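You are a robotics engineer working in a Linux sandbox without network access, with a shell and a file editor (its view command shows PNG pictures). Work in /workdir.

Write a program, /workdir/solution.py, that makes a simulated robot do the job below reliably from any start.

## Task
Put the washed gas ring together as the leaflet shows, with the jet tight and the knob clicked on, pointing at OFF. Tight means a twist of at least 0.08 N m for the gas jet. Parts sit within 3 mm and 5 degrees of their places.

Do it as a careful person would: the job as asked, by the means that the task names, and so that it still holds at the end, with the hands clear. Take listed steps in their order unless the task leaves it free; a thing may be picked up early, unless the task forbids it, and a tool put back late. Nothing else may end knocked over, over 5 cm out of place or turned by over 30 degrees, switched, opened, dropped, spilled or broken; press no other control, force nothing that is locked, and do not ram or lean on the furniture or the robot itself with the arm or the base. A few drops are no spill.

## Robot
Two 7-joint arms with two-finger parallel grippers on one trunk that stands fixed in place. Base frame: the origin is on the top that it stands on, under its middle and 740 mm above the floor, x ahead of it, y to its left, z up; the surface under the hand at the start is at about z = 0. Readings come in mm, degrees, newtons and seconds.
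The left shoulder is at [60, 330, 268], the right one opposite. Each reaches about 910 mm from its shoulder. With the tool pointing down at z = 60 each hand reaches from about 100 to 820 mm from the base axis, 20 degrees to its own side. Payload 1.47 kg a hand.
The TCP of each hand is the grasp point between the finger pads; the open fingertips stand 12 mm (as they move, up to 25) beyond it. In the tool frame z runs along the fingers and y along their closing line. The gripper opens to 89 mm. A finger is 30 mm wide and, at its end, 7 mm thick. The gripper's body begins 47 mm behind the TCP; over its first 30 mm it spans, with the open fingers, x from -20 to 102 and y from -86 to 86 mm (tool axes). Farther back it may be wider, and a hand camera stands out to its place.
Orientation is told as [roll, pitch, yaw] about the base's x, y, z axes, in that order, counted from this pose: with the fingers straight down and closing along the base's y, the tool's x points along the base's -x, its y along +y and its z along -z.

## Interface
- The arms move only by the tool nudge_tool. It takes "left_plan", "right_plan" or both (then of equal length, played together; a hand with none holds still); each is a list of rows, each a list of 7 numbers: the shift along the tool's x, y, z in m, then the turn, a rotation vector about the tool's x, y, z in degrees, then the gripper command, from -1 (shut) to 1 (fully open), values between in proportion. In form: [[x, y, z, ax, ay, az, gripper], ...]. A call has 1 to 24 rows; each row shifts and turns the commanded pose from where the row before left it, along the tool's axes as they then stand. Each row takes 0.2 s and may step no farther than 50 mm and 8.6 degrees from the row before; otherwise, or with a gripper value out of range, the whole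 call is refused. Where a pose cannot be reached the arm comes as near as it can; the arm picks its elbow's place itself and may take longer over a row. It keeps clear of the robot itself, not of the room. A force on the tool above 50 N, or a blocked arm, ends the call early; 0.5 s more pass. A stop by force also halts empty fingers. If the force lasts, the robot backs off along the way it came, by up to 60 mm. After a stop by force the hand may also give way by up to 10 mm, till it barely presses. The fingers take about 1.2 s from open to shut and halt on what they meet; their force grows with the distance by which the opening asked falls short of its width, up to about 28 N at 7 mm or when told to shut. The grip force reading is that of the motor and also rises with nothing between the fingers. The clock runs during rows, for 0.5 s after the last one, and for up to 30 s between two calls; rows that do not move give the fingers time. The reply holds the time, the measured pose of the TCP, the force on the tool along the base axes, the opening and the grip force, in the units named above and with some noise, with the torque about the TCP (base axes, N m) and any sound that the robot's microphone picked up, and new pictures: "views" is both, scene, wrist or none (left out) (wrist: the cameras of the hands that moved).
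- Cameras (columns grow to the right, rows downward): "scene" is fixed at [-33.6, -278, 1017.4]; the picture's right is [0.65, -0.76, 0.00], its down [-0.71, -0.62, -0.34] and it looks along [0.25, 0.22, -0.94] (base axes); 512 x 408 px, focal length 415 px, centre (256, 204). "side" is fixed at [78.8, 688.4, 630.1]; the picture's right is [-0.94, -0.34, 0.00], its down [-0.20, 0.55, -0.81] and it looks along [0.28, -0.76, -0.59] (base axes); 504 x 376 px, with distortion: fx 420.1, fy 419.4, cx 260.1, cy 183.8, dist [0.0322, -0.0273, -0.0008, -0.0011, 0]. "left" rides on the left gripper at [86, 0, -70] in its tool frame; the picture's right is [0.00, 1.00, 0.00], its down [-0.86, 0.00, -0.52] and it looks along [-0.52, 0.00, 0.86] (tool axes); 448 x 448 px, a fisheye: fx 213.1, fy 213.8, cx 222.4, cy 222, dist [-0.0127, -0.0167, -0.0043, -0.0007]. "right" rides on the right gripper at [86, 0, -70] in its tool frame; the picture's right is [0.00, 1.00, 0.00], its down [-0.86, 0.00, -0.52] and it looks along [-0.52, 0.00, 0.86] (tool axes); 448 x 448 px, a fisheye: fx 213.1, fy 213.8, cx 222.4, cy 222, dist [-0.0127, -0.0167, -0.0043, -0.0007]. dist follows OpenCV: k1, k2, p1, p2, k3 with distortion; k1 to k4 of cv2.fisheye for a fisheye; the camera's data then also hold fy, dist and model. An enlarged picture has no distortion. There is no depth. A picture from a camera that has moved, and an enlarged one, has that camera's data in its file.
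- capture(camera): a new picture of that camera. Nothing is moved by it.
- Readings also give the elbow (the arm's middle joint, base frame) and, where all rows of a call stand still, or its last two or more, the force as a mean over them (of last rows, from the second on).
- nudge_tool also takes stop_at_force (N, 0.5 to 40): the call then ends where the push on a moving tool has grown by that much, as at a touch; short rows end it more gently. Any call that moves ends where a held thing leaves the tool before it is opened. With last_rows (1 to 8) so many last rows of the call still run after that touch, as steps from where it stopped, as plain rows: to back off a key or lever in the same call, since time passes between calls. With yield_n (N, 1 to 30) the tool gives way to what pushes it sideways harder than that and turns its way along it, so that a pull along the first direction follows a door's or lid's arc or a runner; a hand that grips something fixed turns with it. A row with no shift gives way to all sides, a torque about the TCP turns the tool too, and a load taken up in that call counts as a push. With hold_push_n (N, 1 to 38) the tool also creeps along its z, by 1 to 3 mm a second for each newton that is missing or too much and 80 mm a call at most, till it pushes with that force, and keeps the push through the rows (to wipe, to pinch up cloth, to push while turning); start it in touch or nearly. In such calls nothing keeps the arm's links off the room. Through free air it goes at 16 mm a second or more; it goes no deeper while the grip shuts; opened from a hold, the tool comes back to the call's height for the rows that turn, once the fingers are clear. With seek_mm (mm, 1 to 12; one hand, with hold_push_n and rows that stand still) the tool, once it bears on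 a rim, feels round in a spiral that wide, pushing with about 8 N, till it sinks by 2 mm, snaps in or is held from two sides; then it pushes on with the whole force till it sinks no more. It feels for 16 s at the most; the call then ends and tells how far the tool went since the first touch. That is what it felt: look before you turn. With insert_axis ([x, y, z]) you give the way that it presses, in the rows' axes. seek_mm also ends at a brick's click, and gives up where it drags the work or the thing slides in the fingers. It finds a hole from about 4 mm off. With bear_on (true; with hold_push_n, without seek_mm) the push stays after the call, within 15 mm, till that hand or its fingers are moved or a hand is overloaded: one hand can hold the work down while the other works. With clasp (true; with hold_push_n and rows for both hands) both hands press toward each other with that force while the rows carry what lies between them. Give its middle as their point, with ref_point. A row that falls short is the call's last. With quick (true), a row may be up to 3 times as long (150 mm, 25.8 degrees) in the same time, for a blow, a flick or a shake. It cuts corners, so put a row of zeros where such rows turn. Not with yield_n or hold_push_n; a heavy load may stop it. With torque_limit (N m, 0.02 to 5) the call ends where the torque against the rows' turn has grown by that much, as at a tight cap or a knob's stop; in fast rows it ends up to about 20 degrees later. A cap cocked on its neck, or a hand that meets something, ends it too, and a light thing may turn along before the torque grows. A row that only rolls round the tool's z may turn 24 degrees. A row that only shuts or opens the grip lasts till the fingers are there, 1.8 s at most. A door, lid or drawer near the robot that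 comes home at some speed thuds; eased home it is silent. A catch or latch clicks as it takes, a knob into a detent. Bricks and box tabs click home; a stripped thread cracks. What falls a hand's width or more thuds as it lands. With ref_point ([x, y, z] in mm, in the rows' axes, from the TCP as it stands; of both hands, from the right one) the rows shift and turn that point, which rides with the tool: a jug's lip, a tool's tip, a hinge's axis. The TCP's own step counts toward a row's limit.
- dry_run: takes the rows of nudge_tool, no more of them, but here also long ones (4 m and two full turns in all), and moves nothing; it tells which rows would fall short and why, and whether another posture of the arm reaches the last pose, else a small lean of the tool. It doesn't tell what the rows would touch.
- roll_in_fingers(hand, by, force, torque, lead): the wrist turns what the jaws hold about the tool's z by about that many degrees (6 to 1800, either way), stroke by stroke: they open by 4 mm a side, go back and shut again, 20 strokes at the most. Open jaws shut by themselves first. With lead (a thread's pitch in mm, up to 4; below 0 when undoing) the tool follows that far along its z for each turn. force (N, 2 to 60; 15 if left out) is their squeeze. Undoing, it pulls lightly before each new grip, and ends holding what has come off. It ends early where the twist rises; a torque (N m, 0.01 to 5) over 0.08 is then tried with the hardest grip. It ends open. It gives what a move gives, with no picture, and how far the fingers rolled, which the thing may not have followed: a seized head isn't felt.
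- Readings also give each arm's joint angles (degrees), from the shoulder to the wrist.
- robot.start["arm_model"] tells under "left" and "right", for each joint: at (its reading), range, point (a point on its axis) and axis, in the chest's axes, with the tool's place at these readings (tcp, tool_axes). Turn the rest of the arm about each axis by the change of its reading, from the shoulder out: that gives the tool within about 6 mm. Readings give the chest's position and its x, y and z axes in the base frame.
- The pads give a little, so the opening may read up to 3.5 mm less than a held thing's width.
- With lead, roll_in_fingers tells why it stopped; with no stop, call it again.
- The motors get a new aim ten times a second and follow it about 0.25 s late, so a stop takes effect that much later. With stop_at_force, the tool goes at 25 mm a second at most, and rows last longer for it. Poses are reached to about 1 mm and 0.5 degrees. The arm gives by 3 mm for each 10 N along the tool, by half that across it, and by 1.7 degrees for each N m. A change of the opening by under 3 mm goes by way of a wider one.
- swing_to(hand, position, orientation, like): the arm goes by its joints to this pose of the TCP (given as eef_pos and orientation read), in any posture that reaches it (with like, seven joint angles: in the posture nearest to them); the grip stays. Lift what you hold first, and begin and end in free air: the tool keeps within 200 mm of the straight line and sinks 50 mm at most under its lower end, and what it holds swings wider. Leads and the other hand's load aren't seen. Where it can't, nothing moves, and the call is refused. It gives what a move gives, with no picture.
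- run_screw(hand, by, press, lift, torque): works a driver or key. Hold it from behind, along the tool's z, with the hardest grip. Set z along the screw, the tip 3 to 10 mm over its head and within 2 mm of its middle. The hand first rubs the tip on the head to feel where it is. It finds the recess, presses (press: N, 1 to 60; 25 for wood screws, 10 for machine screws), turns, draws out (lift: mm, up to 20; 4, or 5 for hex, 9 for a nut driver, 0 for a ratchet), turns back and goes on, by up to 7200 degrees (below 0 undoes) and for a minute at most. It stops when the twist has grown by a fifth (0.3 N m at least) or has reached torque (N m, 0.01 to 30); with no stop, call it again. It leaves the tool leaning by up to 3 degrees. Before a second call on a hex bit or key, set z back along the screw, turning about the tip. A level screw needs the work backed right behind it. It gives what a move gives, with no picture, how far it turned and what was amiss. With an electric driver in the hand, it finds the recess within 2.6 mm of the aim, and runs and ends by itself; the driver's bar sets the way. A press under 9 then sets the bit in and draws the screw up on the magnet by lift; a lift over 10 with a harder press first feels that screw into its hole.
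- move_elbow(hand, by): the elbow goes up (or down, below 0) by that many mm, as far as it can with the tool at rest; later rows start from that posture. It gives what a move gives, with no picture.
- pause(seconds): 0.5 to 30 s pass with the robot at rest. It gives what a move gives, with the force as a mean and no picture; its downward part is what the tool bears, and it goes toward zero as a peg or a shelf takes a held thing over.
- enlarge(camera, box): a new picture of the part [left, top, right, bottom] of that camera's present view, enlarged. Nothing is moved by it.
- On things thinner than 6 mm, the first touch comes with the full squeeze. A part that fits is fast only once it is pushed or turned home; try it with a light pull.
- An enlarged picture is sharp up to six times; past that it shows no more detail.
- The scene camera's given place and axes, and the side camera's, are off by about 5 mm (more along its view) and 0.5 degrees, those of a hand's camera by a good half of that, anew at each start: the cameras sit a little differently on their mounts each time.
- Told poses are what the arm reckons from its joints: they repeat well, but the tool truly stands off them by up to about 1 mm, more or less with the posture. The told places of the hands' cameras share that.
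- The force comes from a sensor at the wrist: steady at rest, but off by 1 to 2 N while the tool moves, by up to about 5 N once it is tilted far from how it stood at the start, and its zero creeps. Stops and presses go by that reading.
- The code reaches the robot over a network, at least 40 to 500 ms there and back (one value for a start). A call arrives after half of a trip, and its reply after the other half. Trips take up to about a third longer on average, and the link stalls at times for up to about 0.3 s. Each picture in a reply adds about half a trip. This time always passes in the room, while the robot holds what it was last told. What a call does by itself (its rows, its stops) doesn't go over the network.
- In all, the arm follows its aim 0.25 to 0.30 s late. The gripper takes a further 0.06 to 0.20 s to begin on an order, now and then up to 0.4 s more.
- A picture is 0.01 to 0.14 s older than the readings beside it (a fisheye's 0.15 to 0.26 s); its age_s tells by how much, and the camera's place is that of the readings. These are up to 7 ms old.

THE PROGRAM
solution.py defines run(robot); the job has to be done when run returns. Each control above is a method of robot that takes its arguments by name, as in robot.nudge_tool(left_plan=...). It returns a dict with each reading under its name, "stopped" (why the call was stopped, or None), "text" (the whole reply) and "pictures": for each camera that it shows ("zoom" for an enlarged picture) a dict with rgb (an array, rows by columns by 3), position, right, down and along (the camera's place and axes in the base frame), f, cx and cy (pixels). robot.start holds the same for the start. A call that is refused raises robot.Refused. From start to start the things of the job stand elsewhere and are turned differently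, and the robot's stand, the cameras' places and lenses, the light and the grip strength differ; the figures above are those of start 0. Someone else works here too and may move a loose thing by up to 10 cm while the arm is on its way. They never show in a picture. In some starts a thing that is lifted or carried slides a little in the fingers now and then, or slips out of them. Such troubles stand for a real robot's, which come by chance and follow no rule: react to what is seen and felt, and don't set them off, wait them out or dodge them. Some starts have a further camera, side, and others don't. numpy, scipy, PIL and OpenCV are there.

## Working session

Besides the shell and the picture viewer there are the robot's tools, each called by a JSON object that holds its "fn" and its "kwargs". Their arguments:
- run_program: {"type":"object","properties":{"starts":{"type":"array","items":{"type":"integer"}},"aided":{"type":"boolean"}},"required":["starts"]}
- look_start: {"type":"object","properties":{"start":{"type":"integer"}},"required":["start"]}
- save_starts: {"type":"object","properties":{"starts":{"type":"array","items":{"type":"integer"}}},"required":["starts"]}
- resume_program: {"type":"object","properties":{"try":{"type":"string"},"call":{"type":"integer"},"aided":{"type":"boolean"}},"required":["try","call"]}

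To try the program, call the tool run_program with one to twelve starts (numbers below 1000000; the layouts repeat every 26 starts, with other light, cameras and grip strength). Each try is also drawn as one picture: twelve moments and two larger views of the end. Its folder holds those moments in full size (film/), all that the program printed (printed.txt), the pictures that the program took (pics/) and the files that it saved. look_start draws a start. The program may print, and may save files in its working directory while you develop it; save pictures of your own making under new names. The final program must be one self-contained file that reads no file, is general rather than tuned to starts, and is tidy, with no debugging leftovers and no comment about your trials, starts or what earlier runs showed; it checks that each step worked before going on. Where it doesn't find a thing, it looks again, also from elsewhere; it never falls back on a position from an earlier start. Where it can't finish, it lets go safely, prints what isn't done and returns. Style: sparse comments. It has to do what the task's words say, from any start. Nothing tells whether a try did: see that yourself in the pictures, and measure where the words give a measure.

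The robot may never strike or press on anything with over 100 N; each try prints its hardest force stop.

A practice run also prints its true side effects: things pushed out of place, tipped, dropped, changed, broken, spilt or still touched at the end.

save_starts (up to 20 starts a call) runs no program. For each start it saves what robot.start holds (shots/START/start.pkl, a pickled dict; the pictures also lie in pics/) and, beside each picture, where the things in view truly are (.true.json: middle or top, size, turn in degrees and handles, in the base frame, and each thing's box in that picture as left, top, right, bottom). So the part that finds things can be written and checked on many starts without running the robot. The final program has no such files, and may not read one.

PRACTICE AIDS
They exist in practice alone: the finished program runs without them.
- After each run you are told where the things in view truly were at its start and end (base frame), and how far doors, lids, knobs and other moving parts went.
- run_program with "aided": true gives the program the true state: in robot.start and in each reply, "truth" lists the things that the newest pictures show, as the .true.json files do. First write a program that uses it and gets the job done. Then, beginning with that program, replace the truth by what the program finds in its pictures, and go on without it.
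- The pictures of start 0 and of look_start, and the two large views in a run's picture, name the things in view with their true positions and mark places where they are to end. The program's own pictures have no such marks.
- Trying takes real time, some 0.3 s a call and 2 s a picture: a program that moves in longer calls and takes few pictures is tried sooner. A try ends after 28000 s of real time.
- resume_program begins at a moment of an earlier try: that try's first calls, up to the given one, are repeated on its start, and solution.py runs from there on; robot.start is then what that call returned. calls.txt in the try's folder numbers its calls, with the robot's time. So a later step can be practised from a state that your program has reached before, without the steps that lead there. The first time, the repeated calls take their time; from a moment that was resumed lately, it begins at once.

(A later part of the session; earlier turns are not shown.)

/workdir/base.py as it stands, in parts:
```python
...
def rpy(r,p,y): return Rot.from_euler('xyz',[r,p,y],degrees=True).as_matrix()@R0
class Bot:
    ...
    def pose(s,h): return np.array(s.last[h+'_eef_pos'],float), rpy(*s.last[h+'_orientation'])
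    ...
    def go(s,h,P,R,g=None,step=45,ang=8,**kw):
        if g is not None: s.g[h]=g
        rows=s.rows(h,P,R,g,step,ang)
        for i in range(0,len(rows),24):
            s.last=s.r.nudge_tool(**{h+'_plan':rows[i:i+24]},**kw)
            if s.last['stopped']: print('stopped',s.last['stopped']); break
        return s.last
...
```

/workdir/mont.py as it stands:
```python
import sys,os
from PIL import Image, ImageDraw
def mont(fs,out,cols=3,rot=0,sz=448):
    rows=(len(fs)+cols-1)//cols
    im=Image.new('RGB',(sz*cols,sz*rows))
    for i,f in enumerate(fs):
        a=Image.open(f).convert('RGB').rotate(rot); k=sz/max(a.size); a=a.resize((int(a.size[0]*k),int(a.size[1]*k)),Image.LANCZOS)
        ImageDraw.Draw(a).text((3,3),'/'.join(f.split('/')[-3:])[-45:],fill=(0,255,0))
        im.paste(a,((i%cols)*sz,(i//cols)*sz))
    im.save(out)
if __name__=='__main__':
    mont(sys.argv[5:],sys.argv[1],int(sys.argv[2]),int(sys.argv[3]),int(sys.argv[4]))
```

View /workdir/m.png

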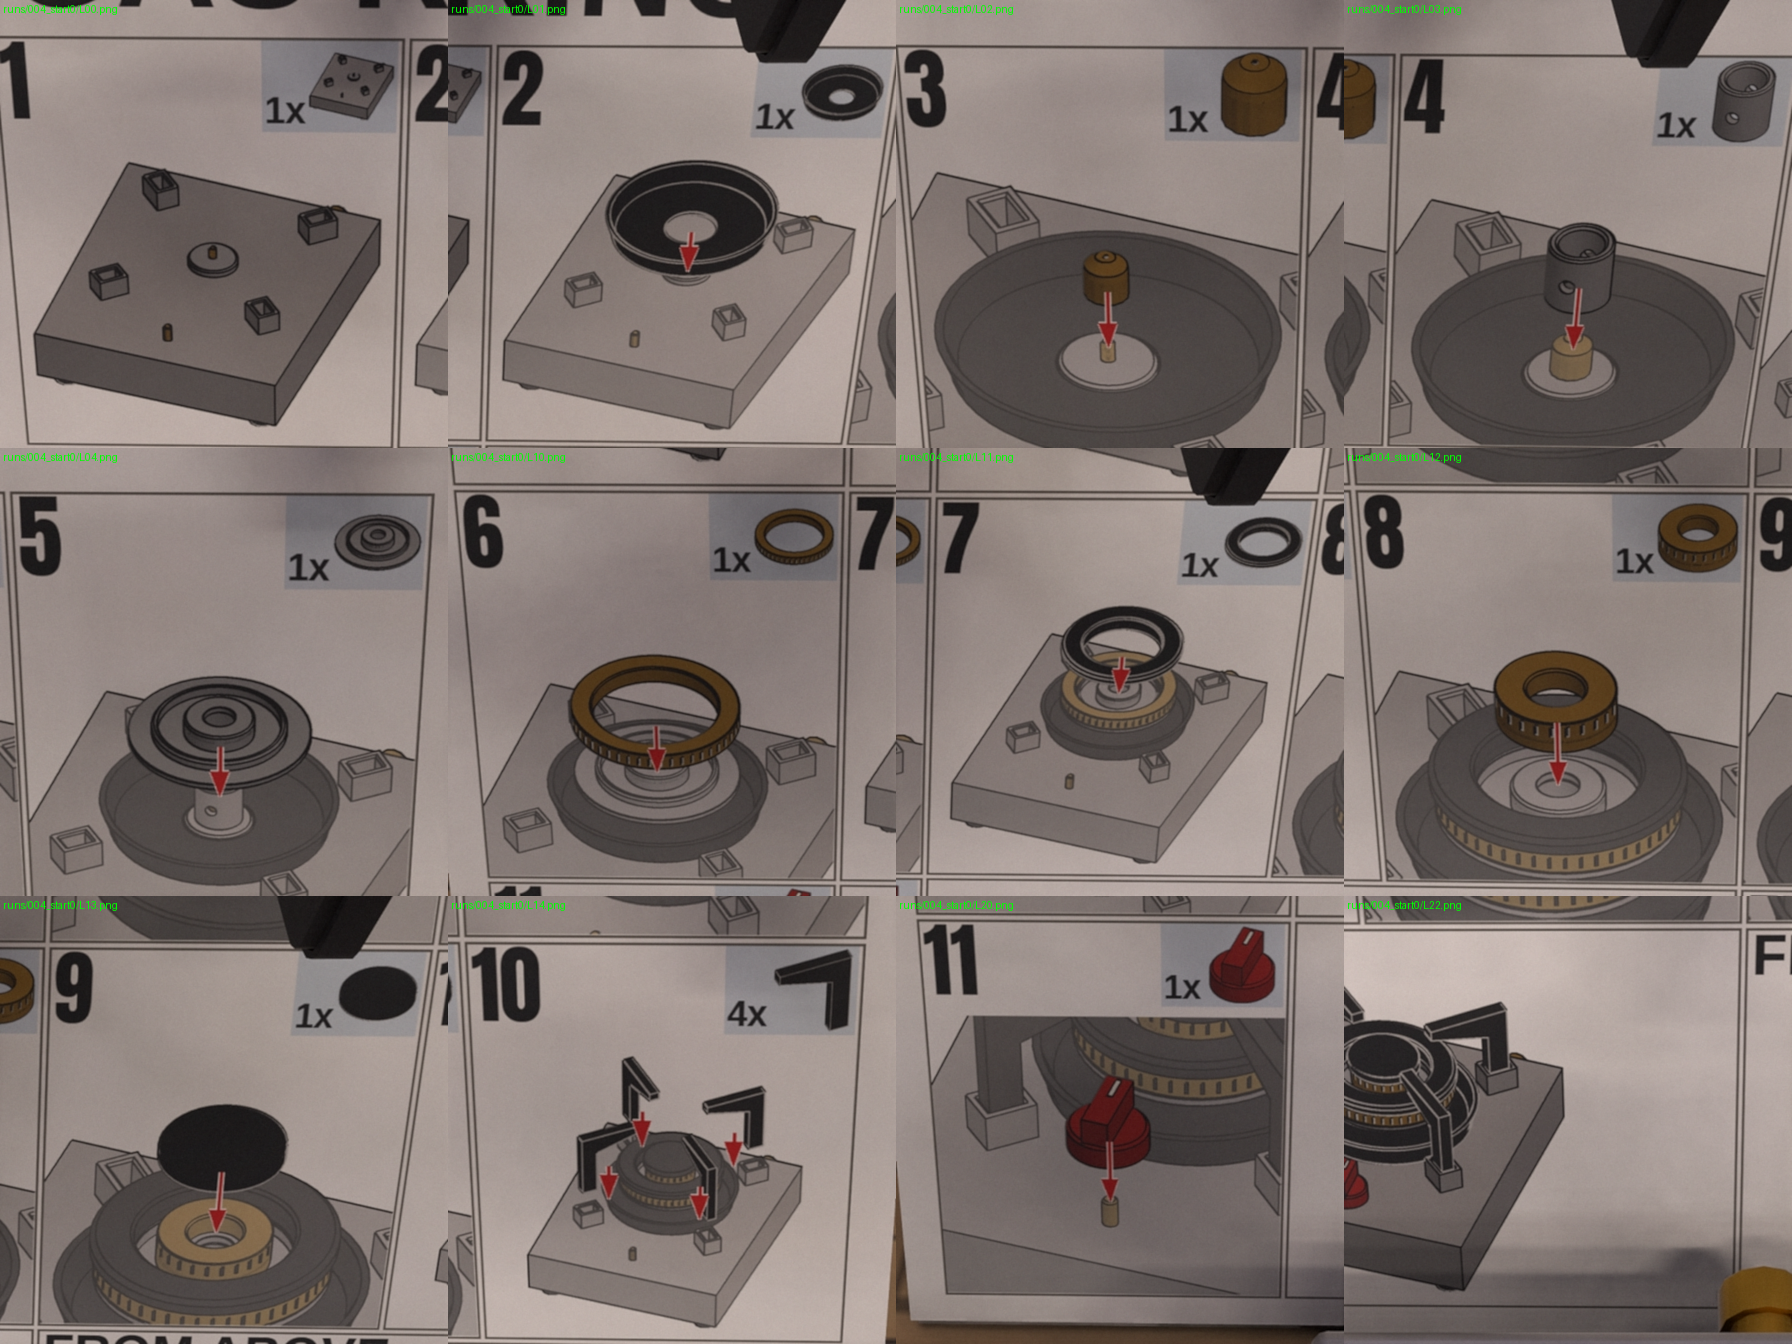

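View /workdir/m1.png

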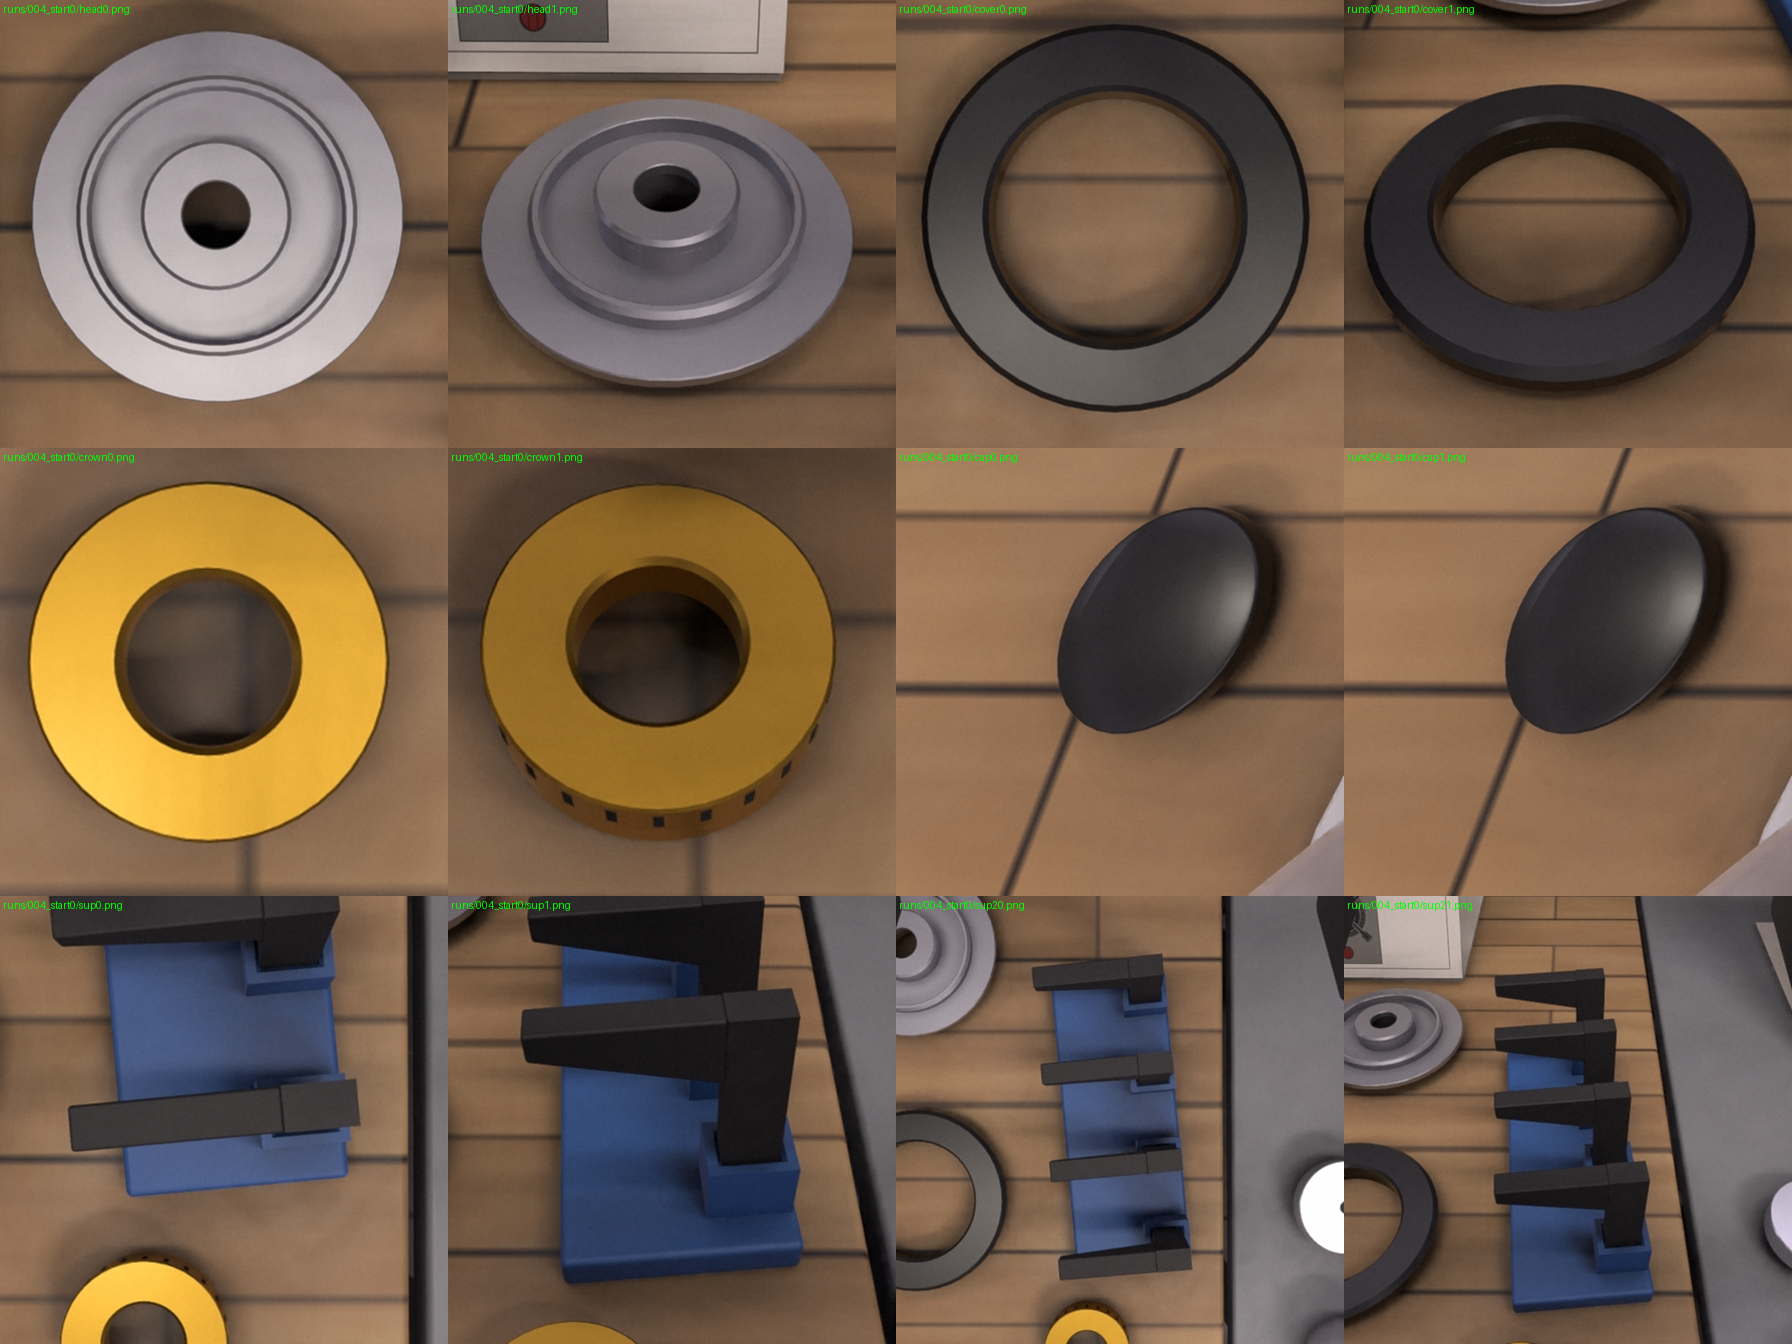

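View /workdir/m2.png

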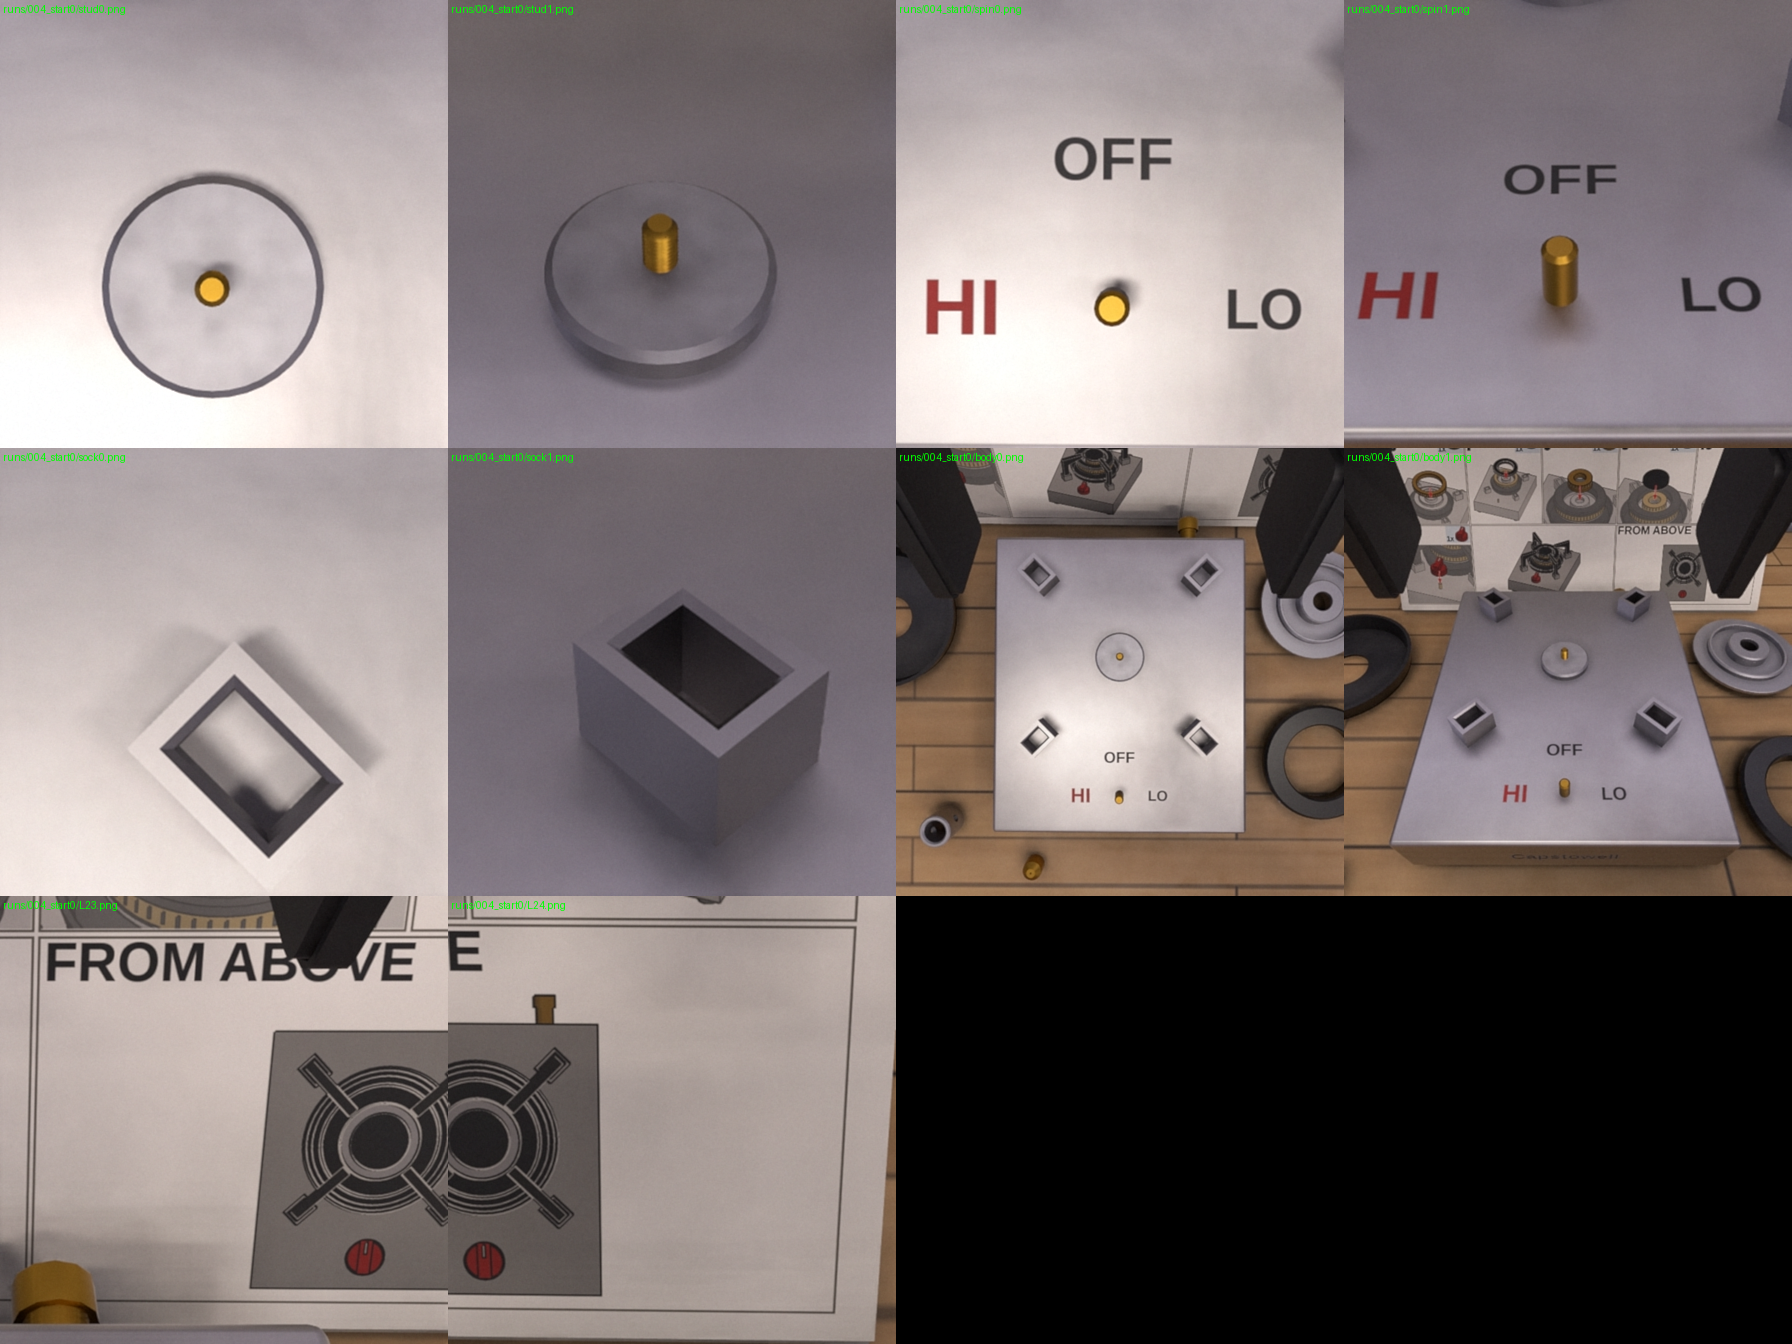

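View /workdir/m3.png

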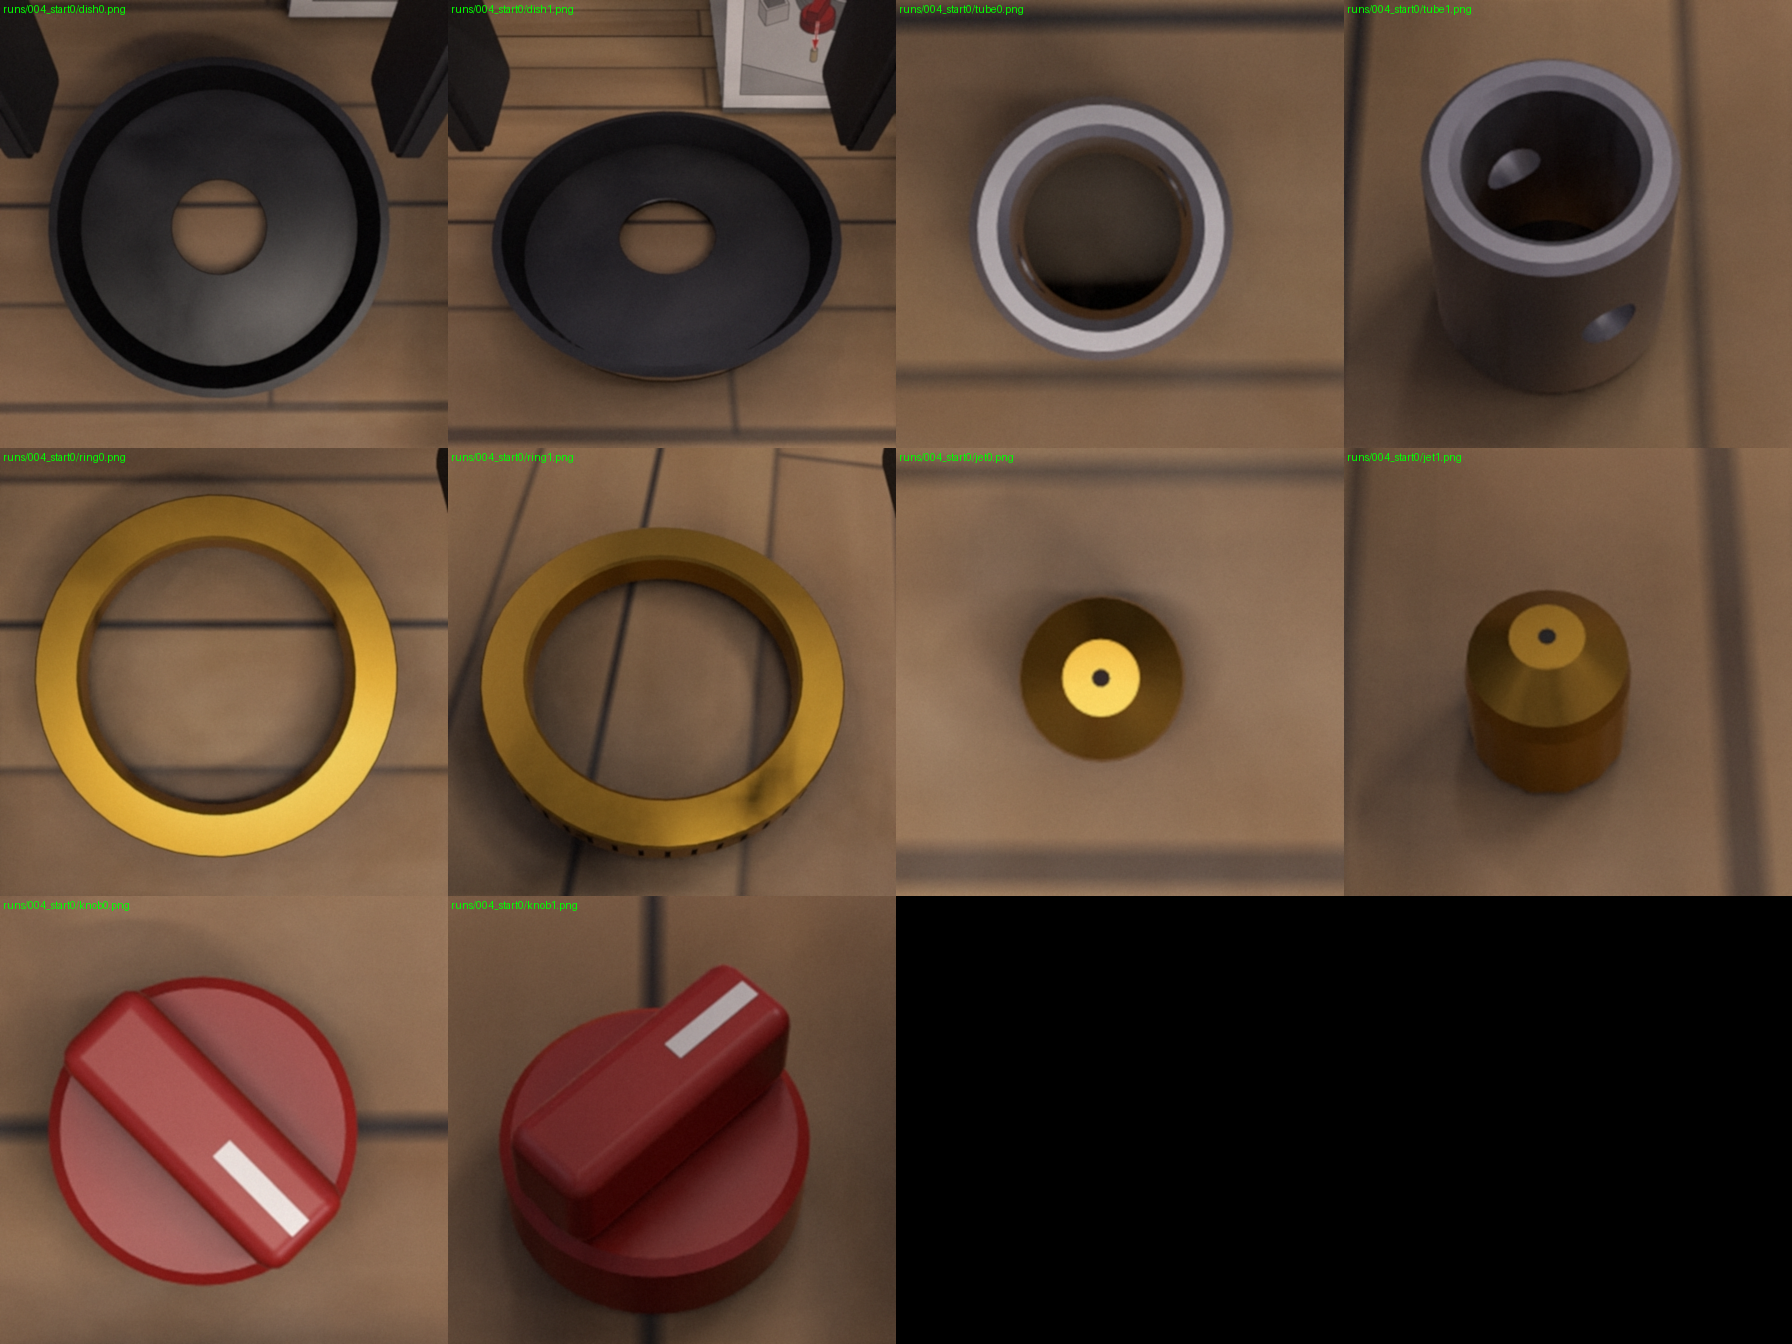

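View /workdir/runs/004_start0/film.png

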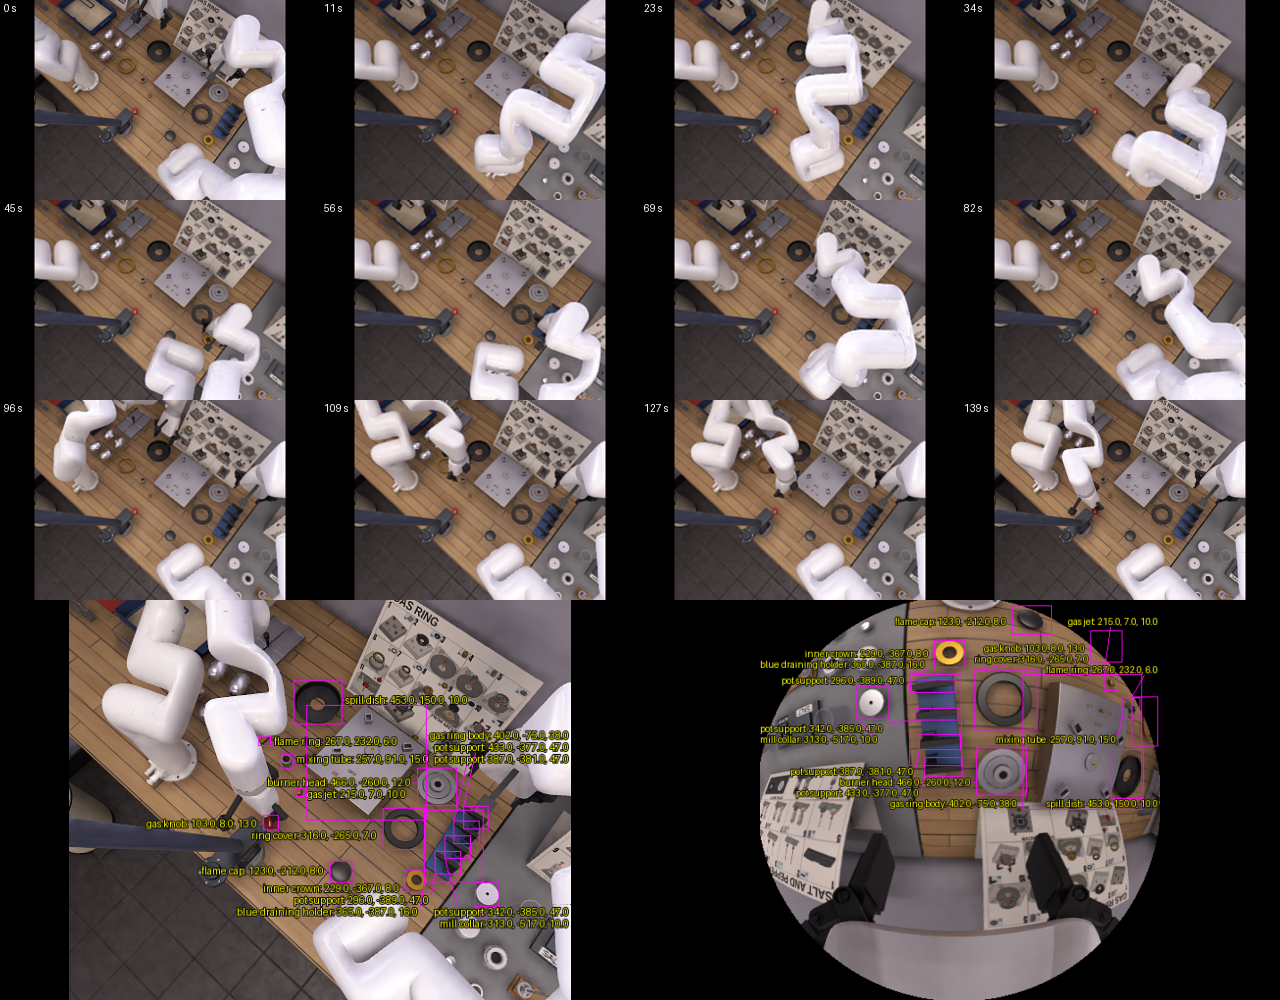

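```bash
cd /workdir; cat runs/004_start0/printed.txt | head -30; ls runs/004_start0/film; python3 mont.py m.png 3 0 504 shots/{1,6,12,14,22,25}/pics/000_side.png
```

```text
00_0s.png
01_11s.png
02_23s.png
03_34s.png
04_45s.png
05_56s.png
06_69s.png
07_82s.png
08_96s.png
09_109s.png
10_127s.png
11_139s.png
```

View /workdir/m.png

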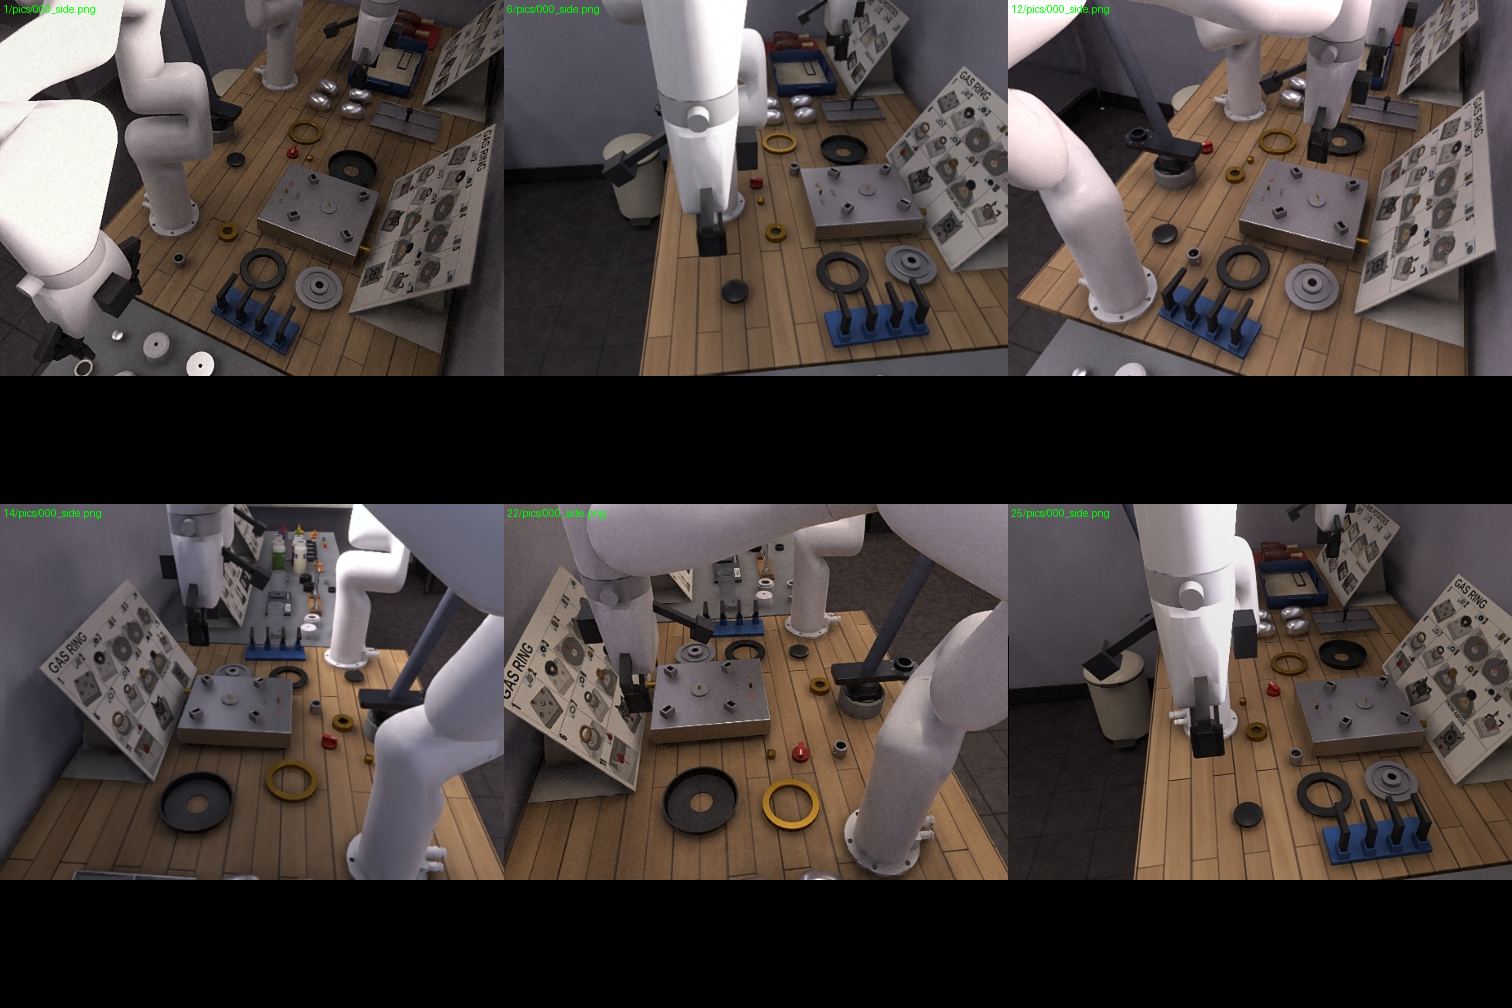

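```bash
cd /workdir; cat base.py > solution.py; cat >> solution.py <<'EOF'
def long_rows(b,h,pts):
    p,R=b.pose(h); out=[]
    for P,R2 in pts:
        P=np.array(P,float)
        out.append([*map(float,R.T@(P-p)/1000),*map(float,Rot.from_matrix(R.T@R2).as_rotvec(degrees=True)),0.0]); p,R=P,R2
    return out
def show(r): print({k:v for k,v in r.items() if k not in('pictures',)})
def run(robot):
    import time
    b=Bot(robot)
    print(robot.start['text'])
    for h in ('left','right'):
        for yaw in (0,90,180,-90):
            t=time.time()
            r=robot.dry_run(**{h+'_plan':long_rows(b,h,[([300,-330,200],rpy(0,0,yaw)),([164,-330,150],rpy(0,0,yaw)),([164,-330,25],rpy(0,0,yaw))])})
            print(h,yaw,time.time()-t); show(r)
    b.go('left',[330,0,200],rpy(0,0,0)); print(b.pose('left')[0])
    for i in range(3):
        b.last=robot.nudge_tool(left_plan=[[0,0,0,0,0,0,1]]); print('still',b.last['left_eef_pos'],b.last['left_orientation'],b.last['t'])
    for d in (0.3,0.3,0.3,-0.3,-0.3,-0.3,1,-1,0.1,0.1,0.1):
        b.last=robot.nudge_tool(left_plan=[[d/1000,d/1000,d/1000,0,0,d,1],[0,0,0,0,0,0,1]]); print(d,b.last['left_eef_pos'],b.last['left_orientation'],b.last['t'])
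    for g in (0.5,0,-0.5,-0.8,-1,1):
        b.last=robot.nudge_tool(left_plan=[[0,0,0,0,0,0,g]]); print(g,b.last['left_grip_width'],b.last['left_grasp_force'],b.last['t'])
    t=time.time(); b.go('left',[330,0,100],rpy(0,0,0),stop_at_force=5); print(time.time()-t, b.last['text'])
    t=time.time(); robot.capture(camera='left'); print('cap',time.time()-t)
    t=time.time(); robot.enlarge(camera='left',box=[100,100,300,200]); print('enl',time.time()-t)
    t=time.time(); r=robot.enlarge(camera='scene',box=[100,100,300,300]); print('enl',time.time()-t,r['pictures']['zoom']['rgb'].shape); show(r)
EOF
```

```text
(no output)
```

{"fn": "run_program", "kwargs": {"starts": [6]}}

```text
start 6: the program ran to its end; ended at 31 s after 33 calls; force stops 0; side effects: none; picture: runs/005_start6/film.png
truly, at the start (base frame, mm): spill dish middle [422.0, -135.0, 10.0], turned -97.0 degrees; mixing tube middle [265.0, -220.0, 15.0], turned 151.0 degrees; burner head middle [457.0, -564.0, 12.0], turned -85.0 degrees; flame ring middle [243.0, -75.0, 6.0], turned -179.0 degrees; ring cover middle [311.0, -567.0, 7.0], turned -97.0 degrees; inner crown middle [187.0, -443.0, 8.0], turned -147.0 degrees; flame cap middle [87.0, -594.0, 8.0], turned 127.0 degrees; pot support middle [274.0, -689.0, 47.0], turned -87.0 degrees; pot support middle [320.0, -687.0, 47.0], turned -87.0 degrees; pot support middle [366.0, -685.0, 47.0], turned -87.0 degrees; pot support middle [412.0, -682.0, 47.0], turned -87.0 degrees; gas jet middle [164.0, -330.0, 10.0], turned -76.0 degrees; gas knob middle [158.0, -259.0, 13.0], turned 76.0 degrees; foil-wrapped potato middle [343.0, 54.0, 24.0], turned 12.0 degrees; foil-wrapped potato middle [233.0, 54.0, 24.0], turned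 -10.0 degrees; foil-wrapped potato middle [343.0, 140.0, 24.0], turned 6.0 degrees
truly, at the end (base frame, mm): spill dish middle [422.0, -135.0, 10.0], turned -97.0 degrees; mixing tube middle [265.0, -220.0, 15.0], turned 151.0 degrees; burner head middle [457.0, -564.0, 12.0], turned -85.0 degrees; flame ring middle [243.0, -75.0, 6.0], turned -179.0 degrees; ring cover middle [311.0, -567.0, 7.0], turned -97.0 degrees; inner crown middle [187.0, -443.0, 8.0], turned -147.0 degrees; flame cap middle [87.0, -594.0, 8.0], turned 127.0 degrees; pot support middle [274.0, -689.0, 47.0], turned -87.0 degrees; pot support middle [320.0, -687.0, 47.0], turned -87.0 degrees; pot support middle [366.0, -685.0, 47.0], turned -87.0 degrees; pot support middle [412.0, -682.0, 47.0], turned -87.0 degrees; gas jet middle [164.0, -330.0, 10.0], turned -76.0 degrees; gas knob middle [158.0, -259.0, 13.0], turned 76.0 degrees; foil-wrapped potato middle [343.0, 54.0, 24.0], turned 12.0 degrees; foil-wrapped potato middle [233.0, 54.0, 24.0], turned -10.0 degrees; foil-wrapped potato middle [343.0, 140.0, 24.0], turned 6.0 degrees
 last pose from here; it does with the tool turned by [-21.0, 21.0, 0.0] degrees about the base axes)", 'right hand would fall short': "row 2, 3 (row 2: the arm would meet the robot's body; short by 21.0 mm and 0.0 degrees; no clear posture reaches the last pose from here; it does with the tool turned by [-21.0, 21.0, 0.0] degrees about the base axes)"}
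right -90 0.5234856605529785
{'stopped': None, 'text': 'right hand would fall short: row 1, 2, 3 (row 1: the arm would meet the other arm; short by 71.0 mm and 13.0 degrees; no clear posture reaches the last pose from here)', 'right hand would fall short': 'row 1, 2, 3 (row 1: the arm would meet the other arm; short by 71.0 mm and 13.0 degrees; no clear posture reaches the last pose from here)'}
[330.2  -0.4 200.2]
still [330.1, -0.1, 199.7] [0.0, 0.0, 0.1] 3.3
still [330.2, -0.2, 199.8] [0.0, 0.0, 0.1] 4.2
still [330.2, -0.2, 199.7] [0.0, 0.0, 0.1] 5.0
0.3 [330.2, -0.2, 199.7] [0.0, 0.0, -0.4] 6.1
0.3 [329.4, 0.8, 199.5] [0.0, 0.0, -0.4] 7.2
0.3 [329.2, 0.7, 198.5] [0.0, 0.0, -0.9] 8.2
-0.3 [329.3, 0.6, 199.7] [0.0, 0.0, -0.9] 9.3
-0.3 [329.3, 0.6, 199.6] [0.0, 0.0, -0.4] 10.4
-0.3 [330.2, -0.4, 199.7] [0.0, 0.0, 0.1] 11.5
1 [329.2, 0.7, 199.3] [0.0, 0.0, -1.2] 12.6
-1 [330.2, 0.0, 199.3] [0.0, 0.0, -0.2] 13.6
0.1 [330.2, 0.0, 199.2] [0.0, 0.0, -0.2] 14.7
0.1 [330.2, 0.0, 199.3] [0.0, 0.0, -0.2] 15.8
0.1 [330.2, 0.0, 199.2] [0.0, 0.0, -0.2] 16.8
0.5 66.9 0.1 18.1
0 44.8 0.1 19.4
-0.5 22.1 0.1 20.7
-0.8 8.0 0.0 22.0
-1 0.0 22.5 23.2
1 89.0 0.2 25.3
3.216068744659424 t: 30.0
left_eef_pos: [329.4, -0.0, 99.2]
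left_orientation: [0.0, 0.0, -0.2]
left_contact_force: [-0.5, 0.0, -0.2]
left_wrist_torque: [0.0, -0.09, 0.01]
left_grip_width: 89.0
left_grasp_force: 0.0
left_joint angles: [44.4, 3.4, 6.4, 136.4, -0.6, 40.2, -128.9]
left_elbow: [104.9, 277.0, 556.8]
right_eef_pos: [68.2, -730.0, 343.3]
right_orientation: [0.0, 0.0, 0.0]
right_contact_force: [0.1, -0.1, 0.3]
right_wrist_torque: [0.02, 0.01, 0.0]
right_grip_width: 89.0
right_grasp_force: 0.1
right_joint angles: [-87.7, -15.1, -1.0, 113.7, -0.3, 81.4, 91.4]
right_elbow: [57.9, -304.0, 564.9]
left joints allow a turn about the tool's z of: [40.0, -300.0]
chest position: [0.1, 0.1, 267.9]
chest axes: [[1.0, 0.0, 0.0], [0.0, 1.0, 0.0], [0.0, 0.0, 1.0]]
cap 0.8675520420074463
enl 0.75240159034729
enl 0.5761866569519043 (408, 512, 3)
{'stopped': None, 'text': '2.04 times; it has an f, cx and cy of its own', '2.04 times; it has an f, cx and cy of its own': ''}
```

```bash
cd /workdir; cat runs/005_start6/printed.txt; cat runs/005_start6/pics/*zoom.json
```

```text
t: 0.0
left_eef_pos: [387.1, -61.0, 283.1]
left_orientation: [0.0, 0.0, 0.1]
left_contact_force: [0.0, 0.0, 0.0]
left_wrist_torque: [0.0, 0.0, 0.0]
left_grip_width: 89.0
left_grasp_force: 0.0
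left_joint angles: [45.3, 6.1, 5.1, 100.6, -0.6, 73.3, -129.4]
left_elbow: [115.0, 268.1, 553.9]
right_eef_pos: [68.6, -730.0, 343.3]
right_orientation: [0.0, 0.0, 0.0]
right_contact_force: [0.0, 0.0, 0.0]
right_wrist_torque: [0.0, 0.0, 0.0]
right_grip_width: 89.0
right_grasp_force: 0.0
right_joint angles: [-87.7, -15.1, -0.9, 113.7, -0.2, 81.4, 91.4]
right_elbow: [57.9, -304.0, 564.9]
chest position: [0.1, 0.1, 267.9]
chest axes: [[1.0, 0.0004, 0.0], [-0.0004, 1.0, 0.0], [0.0, 0.0, 1.0]]
left 0 0.49140334129333496
{'stopped': None, 'text': 'left hand would fall short: row 1, 2, 3 (row 1: the arm would meet the other arm; short by 34.0 mm and 0.0 degrees; no clear posture reaches the last pose from here)', 'left hand would fall short': 'row 1, 2, 3 (row 1: the arm would meet the other arm; short by 34.0 mm and 0.0 degrees; no clear posture reaches the last pose from here)'}
left 90 0.47423219680786133
{'stopped': None, 'text': 'left hand would fall short: row 2, 3 (row 2: the arm would meet the other arm; short by 131.0 mm and 0.0 degrees; no clear posture reaches the last pose from here)', 'left hand would fall short': 'row 2, 3 (row 2: the arm would meet the other arm; short by 131.0 mm and 0.0 degrees; no clear posture reaches the last pose from here)'}
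left 180 0.7218728065490723
{'stopped': None, 'text': 'left hand would fall short: row 2, 3 (row 2: the arm would meet the other arm; short by 100.0 mm and 0.0 degrees; no clear posture reaches the last pose from here; it does with the tool turned by [-21.0, 21.0, 0.0] degrees about the base axes)', 'left hand would fall short': 'row 2, 3 (row 2: the arm would meet the other arm; short by 100.0 mm and 0.0 degrees; no clear posture reaches the last pose from here; it does with the tool turned by [-21.0, 21.0, 0.0] degrees about the base axes)'}
left -90 0.5511438846588135
{'stopped': None, 'text': 'left hand would fall short: row 1, 2, 3 (row 1: joint 7 at its end (1 is at the shoulder); short by 24.0 mm and 7.0 degrees; no clear posture reaches the last pose from here)', 'left hand would fall short': 'row 1, 2, 3 (row 1: joint 7 at its end (1 is at the shoulder); short by 24.0 mm and 7.0 degrees; no clear posture reaches the last pose from here)'}
right 0 0.5576493740081787
{'stopped': None, 'text': "right hand would fall short: row 2, 3 (row 2: the arm would meet the robot's body; short by 85.0 mm and 0.0 degrees; no clear posture reaches the last pose from here)", 'right hand would fall short': "row 2, 3 (row 2: the arm would meet the robot's body; short by 85.0 mm and 0.0 degrees; no clear posture reaches the last pose from here)"}
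right 90 0.5189723968505859
{'stopped': None, 'text': "right hand would fall short: row 2, 3 (row 2: the arm would meet the robot's body; short by 56.0 mm and 0.0 degrees; no clear posture reaches the last pose from here)", 'right hand would fall short': "row 2, 3 (row 2: the arm would meet the robot's body; short by 56.0 mm and 0.0 degrees; no clear posture reaches the last pose from here)"}
right 180 0.7512373924255371
{'stopped': None, 'text': "right hand would fall short: row 2, 3 (row 2: the arm would meet the robot's body; short by 21.0 mm and 0.0 degrees; no clear posture reaches the last pose from here; it does with the tool turned by [-21.0, 21.0, 0.0] degrees about the base axes)", 'right hand would fall short': "row 2, 3 (row 2: the arm would meet the robot's body; short by 21.0 mm and 0.0 degrees; no clear posture reaches the last pose from here; it does with the tool turned by [-21.0, 21.0, 0.0] degrees about the base axes)"}
right -90 0.5234856605529785
{'stopped': None, 'text': 'right hand would fall short: row 1, 2, 3 (row 1: the arm would meet the other arm; short by 71.0 mm and 13.0 degrees; no clear posture reaches the last pose from here)', 'right hand would fall short': 'row 1, 2, 3 (row 1: the arm would meet the other arm; short by 71.0 mm and 13.0 degrees; no clear posture reaches the last pose from here)'}
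[330.2  -0.4 200.2]
still [330.1, -0.1, 199.7] [0.0, 0.0, 0.1] 3.3
still [330.2, -0.2, 199.8] [0.0, 0.0, 0.1] 4.2
still [330.2, -0.2, 199.7] [0.0, 0.0, 0.1] 5.0
0.3 [330.2, -0.2, 199.7] [0.0, 0.0, -0.4] 6.1
0.3 [329.4, 0.8, 199.5] [0.0, 0.0, -0.4] 7.2
0.3 [329.2, 0.7, 198.5] [0.0, 0.0, -0.9] 8.2
-0.3 [329.3, 0.6, 199.7] [0.0, 0.0, -0.9] 9.3
-0.3 [329.3, 0.6, 199.6] [0.0, 0.0, -0.4] 10.4
-0.3 [330.2, -0.4, 199.7] [0.0, 0.0, 0.1] 11.5
1 [329.2, 0.7, 199.3] [0.0, 0.0, -1.2] 12.6
-1 [330.2, 0.0, 199.3] [0.0, 0.0, -0.2] 13.6
0.1 [330.2, 0.0, 199.2] [0.0, 0.0, -0.2] 14.7
0.1 [330.2, 0.0, 199.3] [0.0, 0.0, -0.2] 15.8
0.1 [330.2, 0.0, 199.2] [0.0, 0.0, -0.2] 16.8
0.5 66.9 0.1 18.1
0 44.8 0.1 19.4
-0.5 22.1 0.1 20.7
-0.8 8.0 0.0 22.0
-1 0.0 22.5 23.2
1 89.0 0.2 25.3
3.216068744659424 t: 30.0
left_eef_pos: [329.4, -0.0, 99.2]
left_orientation: [0.0, 0.0, -0.2]
left_contact_force: [-0.5, 0.0, -0.2]
left_wrist_torque: [0.0, -0.09, 0.01]
left_grip_width: 89.0
left_grasp_force: 0.0
left_joint angles: [44.4, 3.4, 6.4, 136.4, -0.6, 40.2, -128.9]
left_elbow: [104.9, 277.0, 556.8]
right_eef_pos: [68.2, -730.0, 343.3]
right_orientation: [0.0, 0.0, 0.0]
right_contact_force: [0.1, -0.1, 0.3]
right_wrist_torque: [0.02, 0.01, 0.0]
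right_grip_width: 89.0
right_grasp_force: 0.1
right_joint angles: [-87.7, -15.1, -1.0, 113.7, -0.3, 81.4, 91.4]
right_elbow: [57.9, -304.0, 564.9]
left joints allow a turn about the tool's z of: [40.0, -300.0]
chest position: [0.1, 0.1, 267.9]
chest axes: [[1.0, 0.0, 0.0], [0.0, 1.0, 0.0], [0.0, 0.0, 1.0]]
cap 0.8675520420074463
enl 0.75240159034729
enl 0.5761866569519043 (408, 512, 3)
{'stopped': None, 'text': '2.04 times; it has an f, cx and cy of its own', '2.04 times; it has an f, cx and cy of its own': ''}
{"position": [242.4, 0.0, 168.5], "right": [0.0033, 1.0, -0.0005], "down": [0.8549, -0.0026, 0.5189], "along": [0.5189, -0.0021, -0.8549], "f": 371.6, "cx": 284.9, "cy": 384.6, "age_s": 0.212}{"position": [434.1, -135.0, 1014.5], "right": [-0.7061, 0.7081, 0.0], "down": [0.6543, 0.6524, -0.3823], "along": [-0.2707, -0.2699, -0.924], "f": 792.9, "cx": 370.2, "cy": 212.2, "age_s": 0.082}
```

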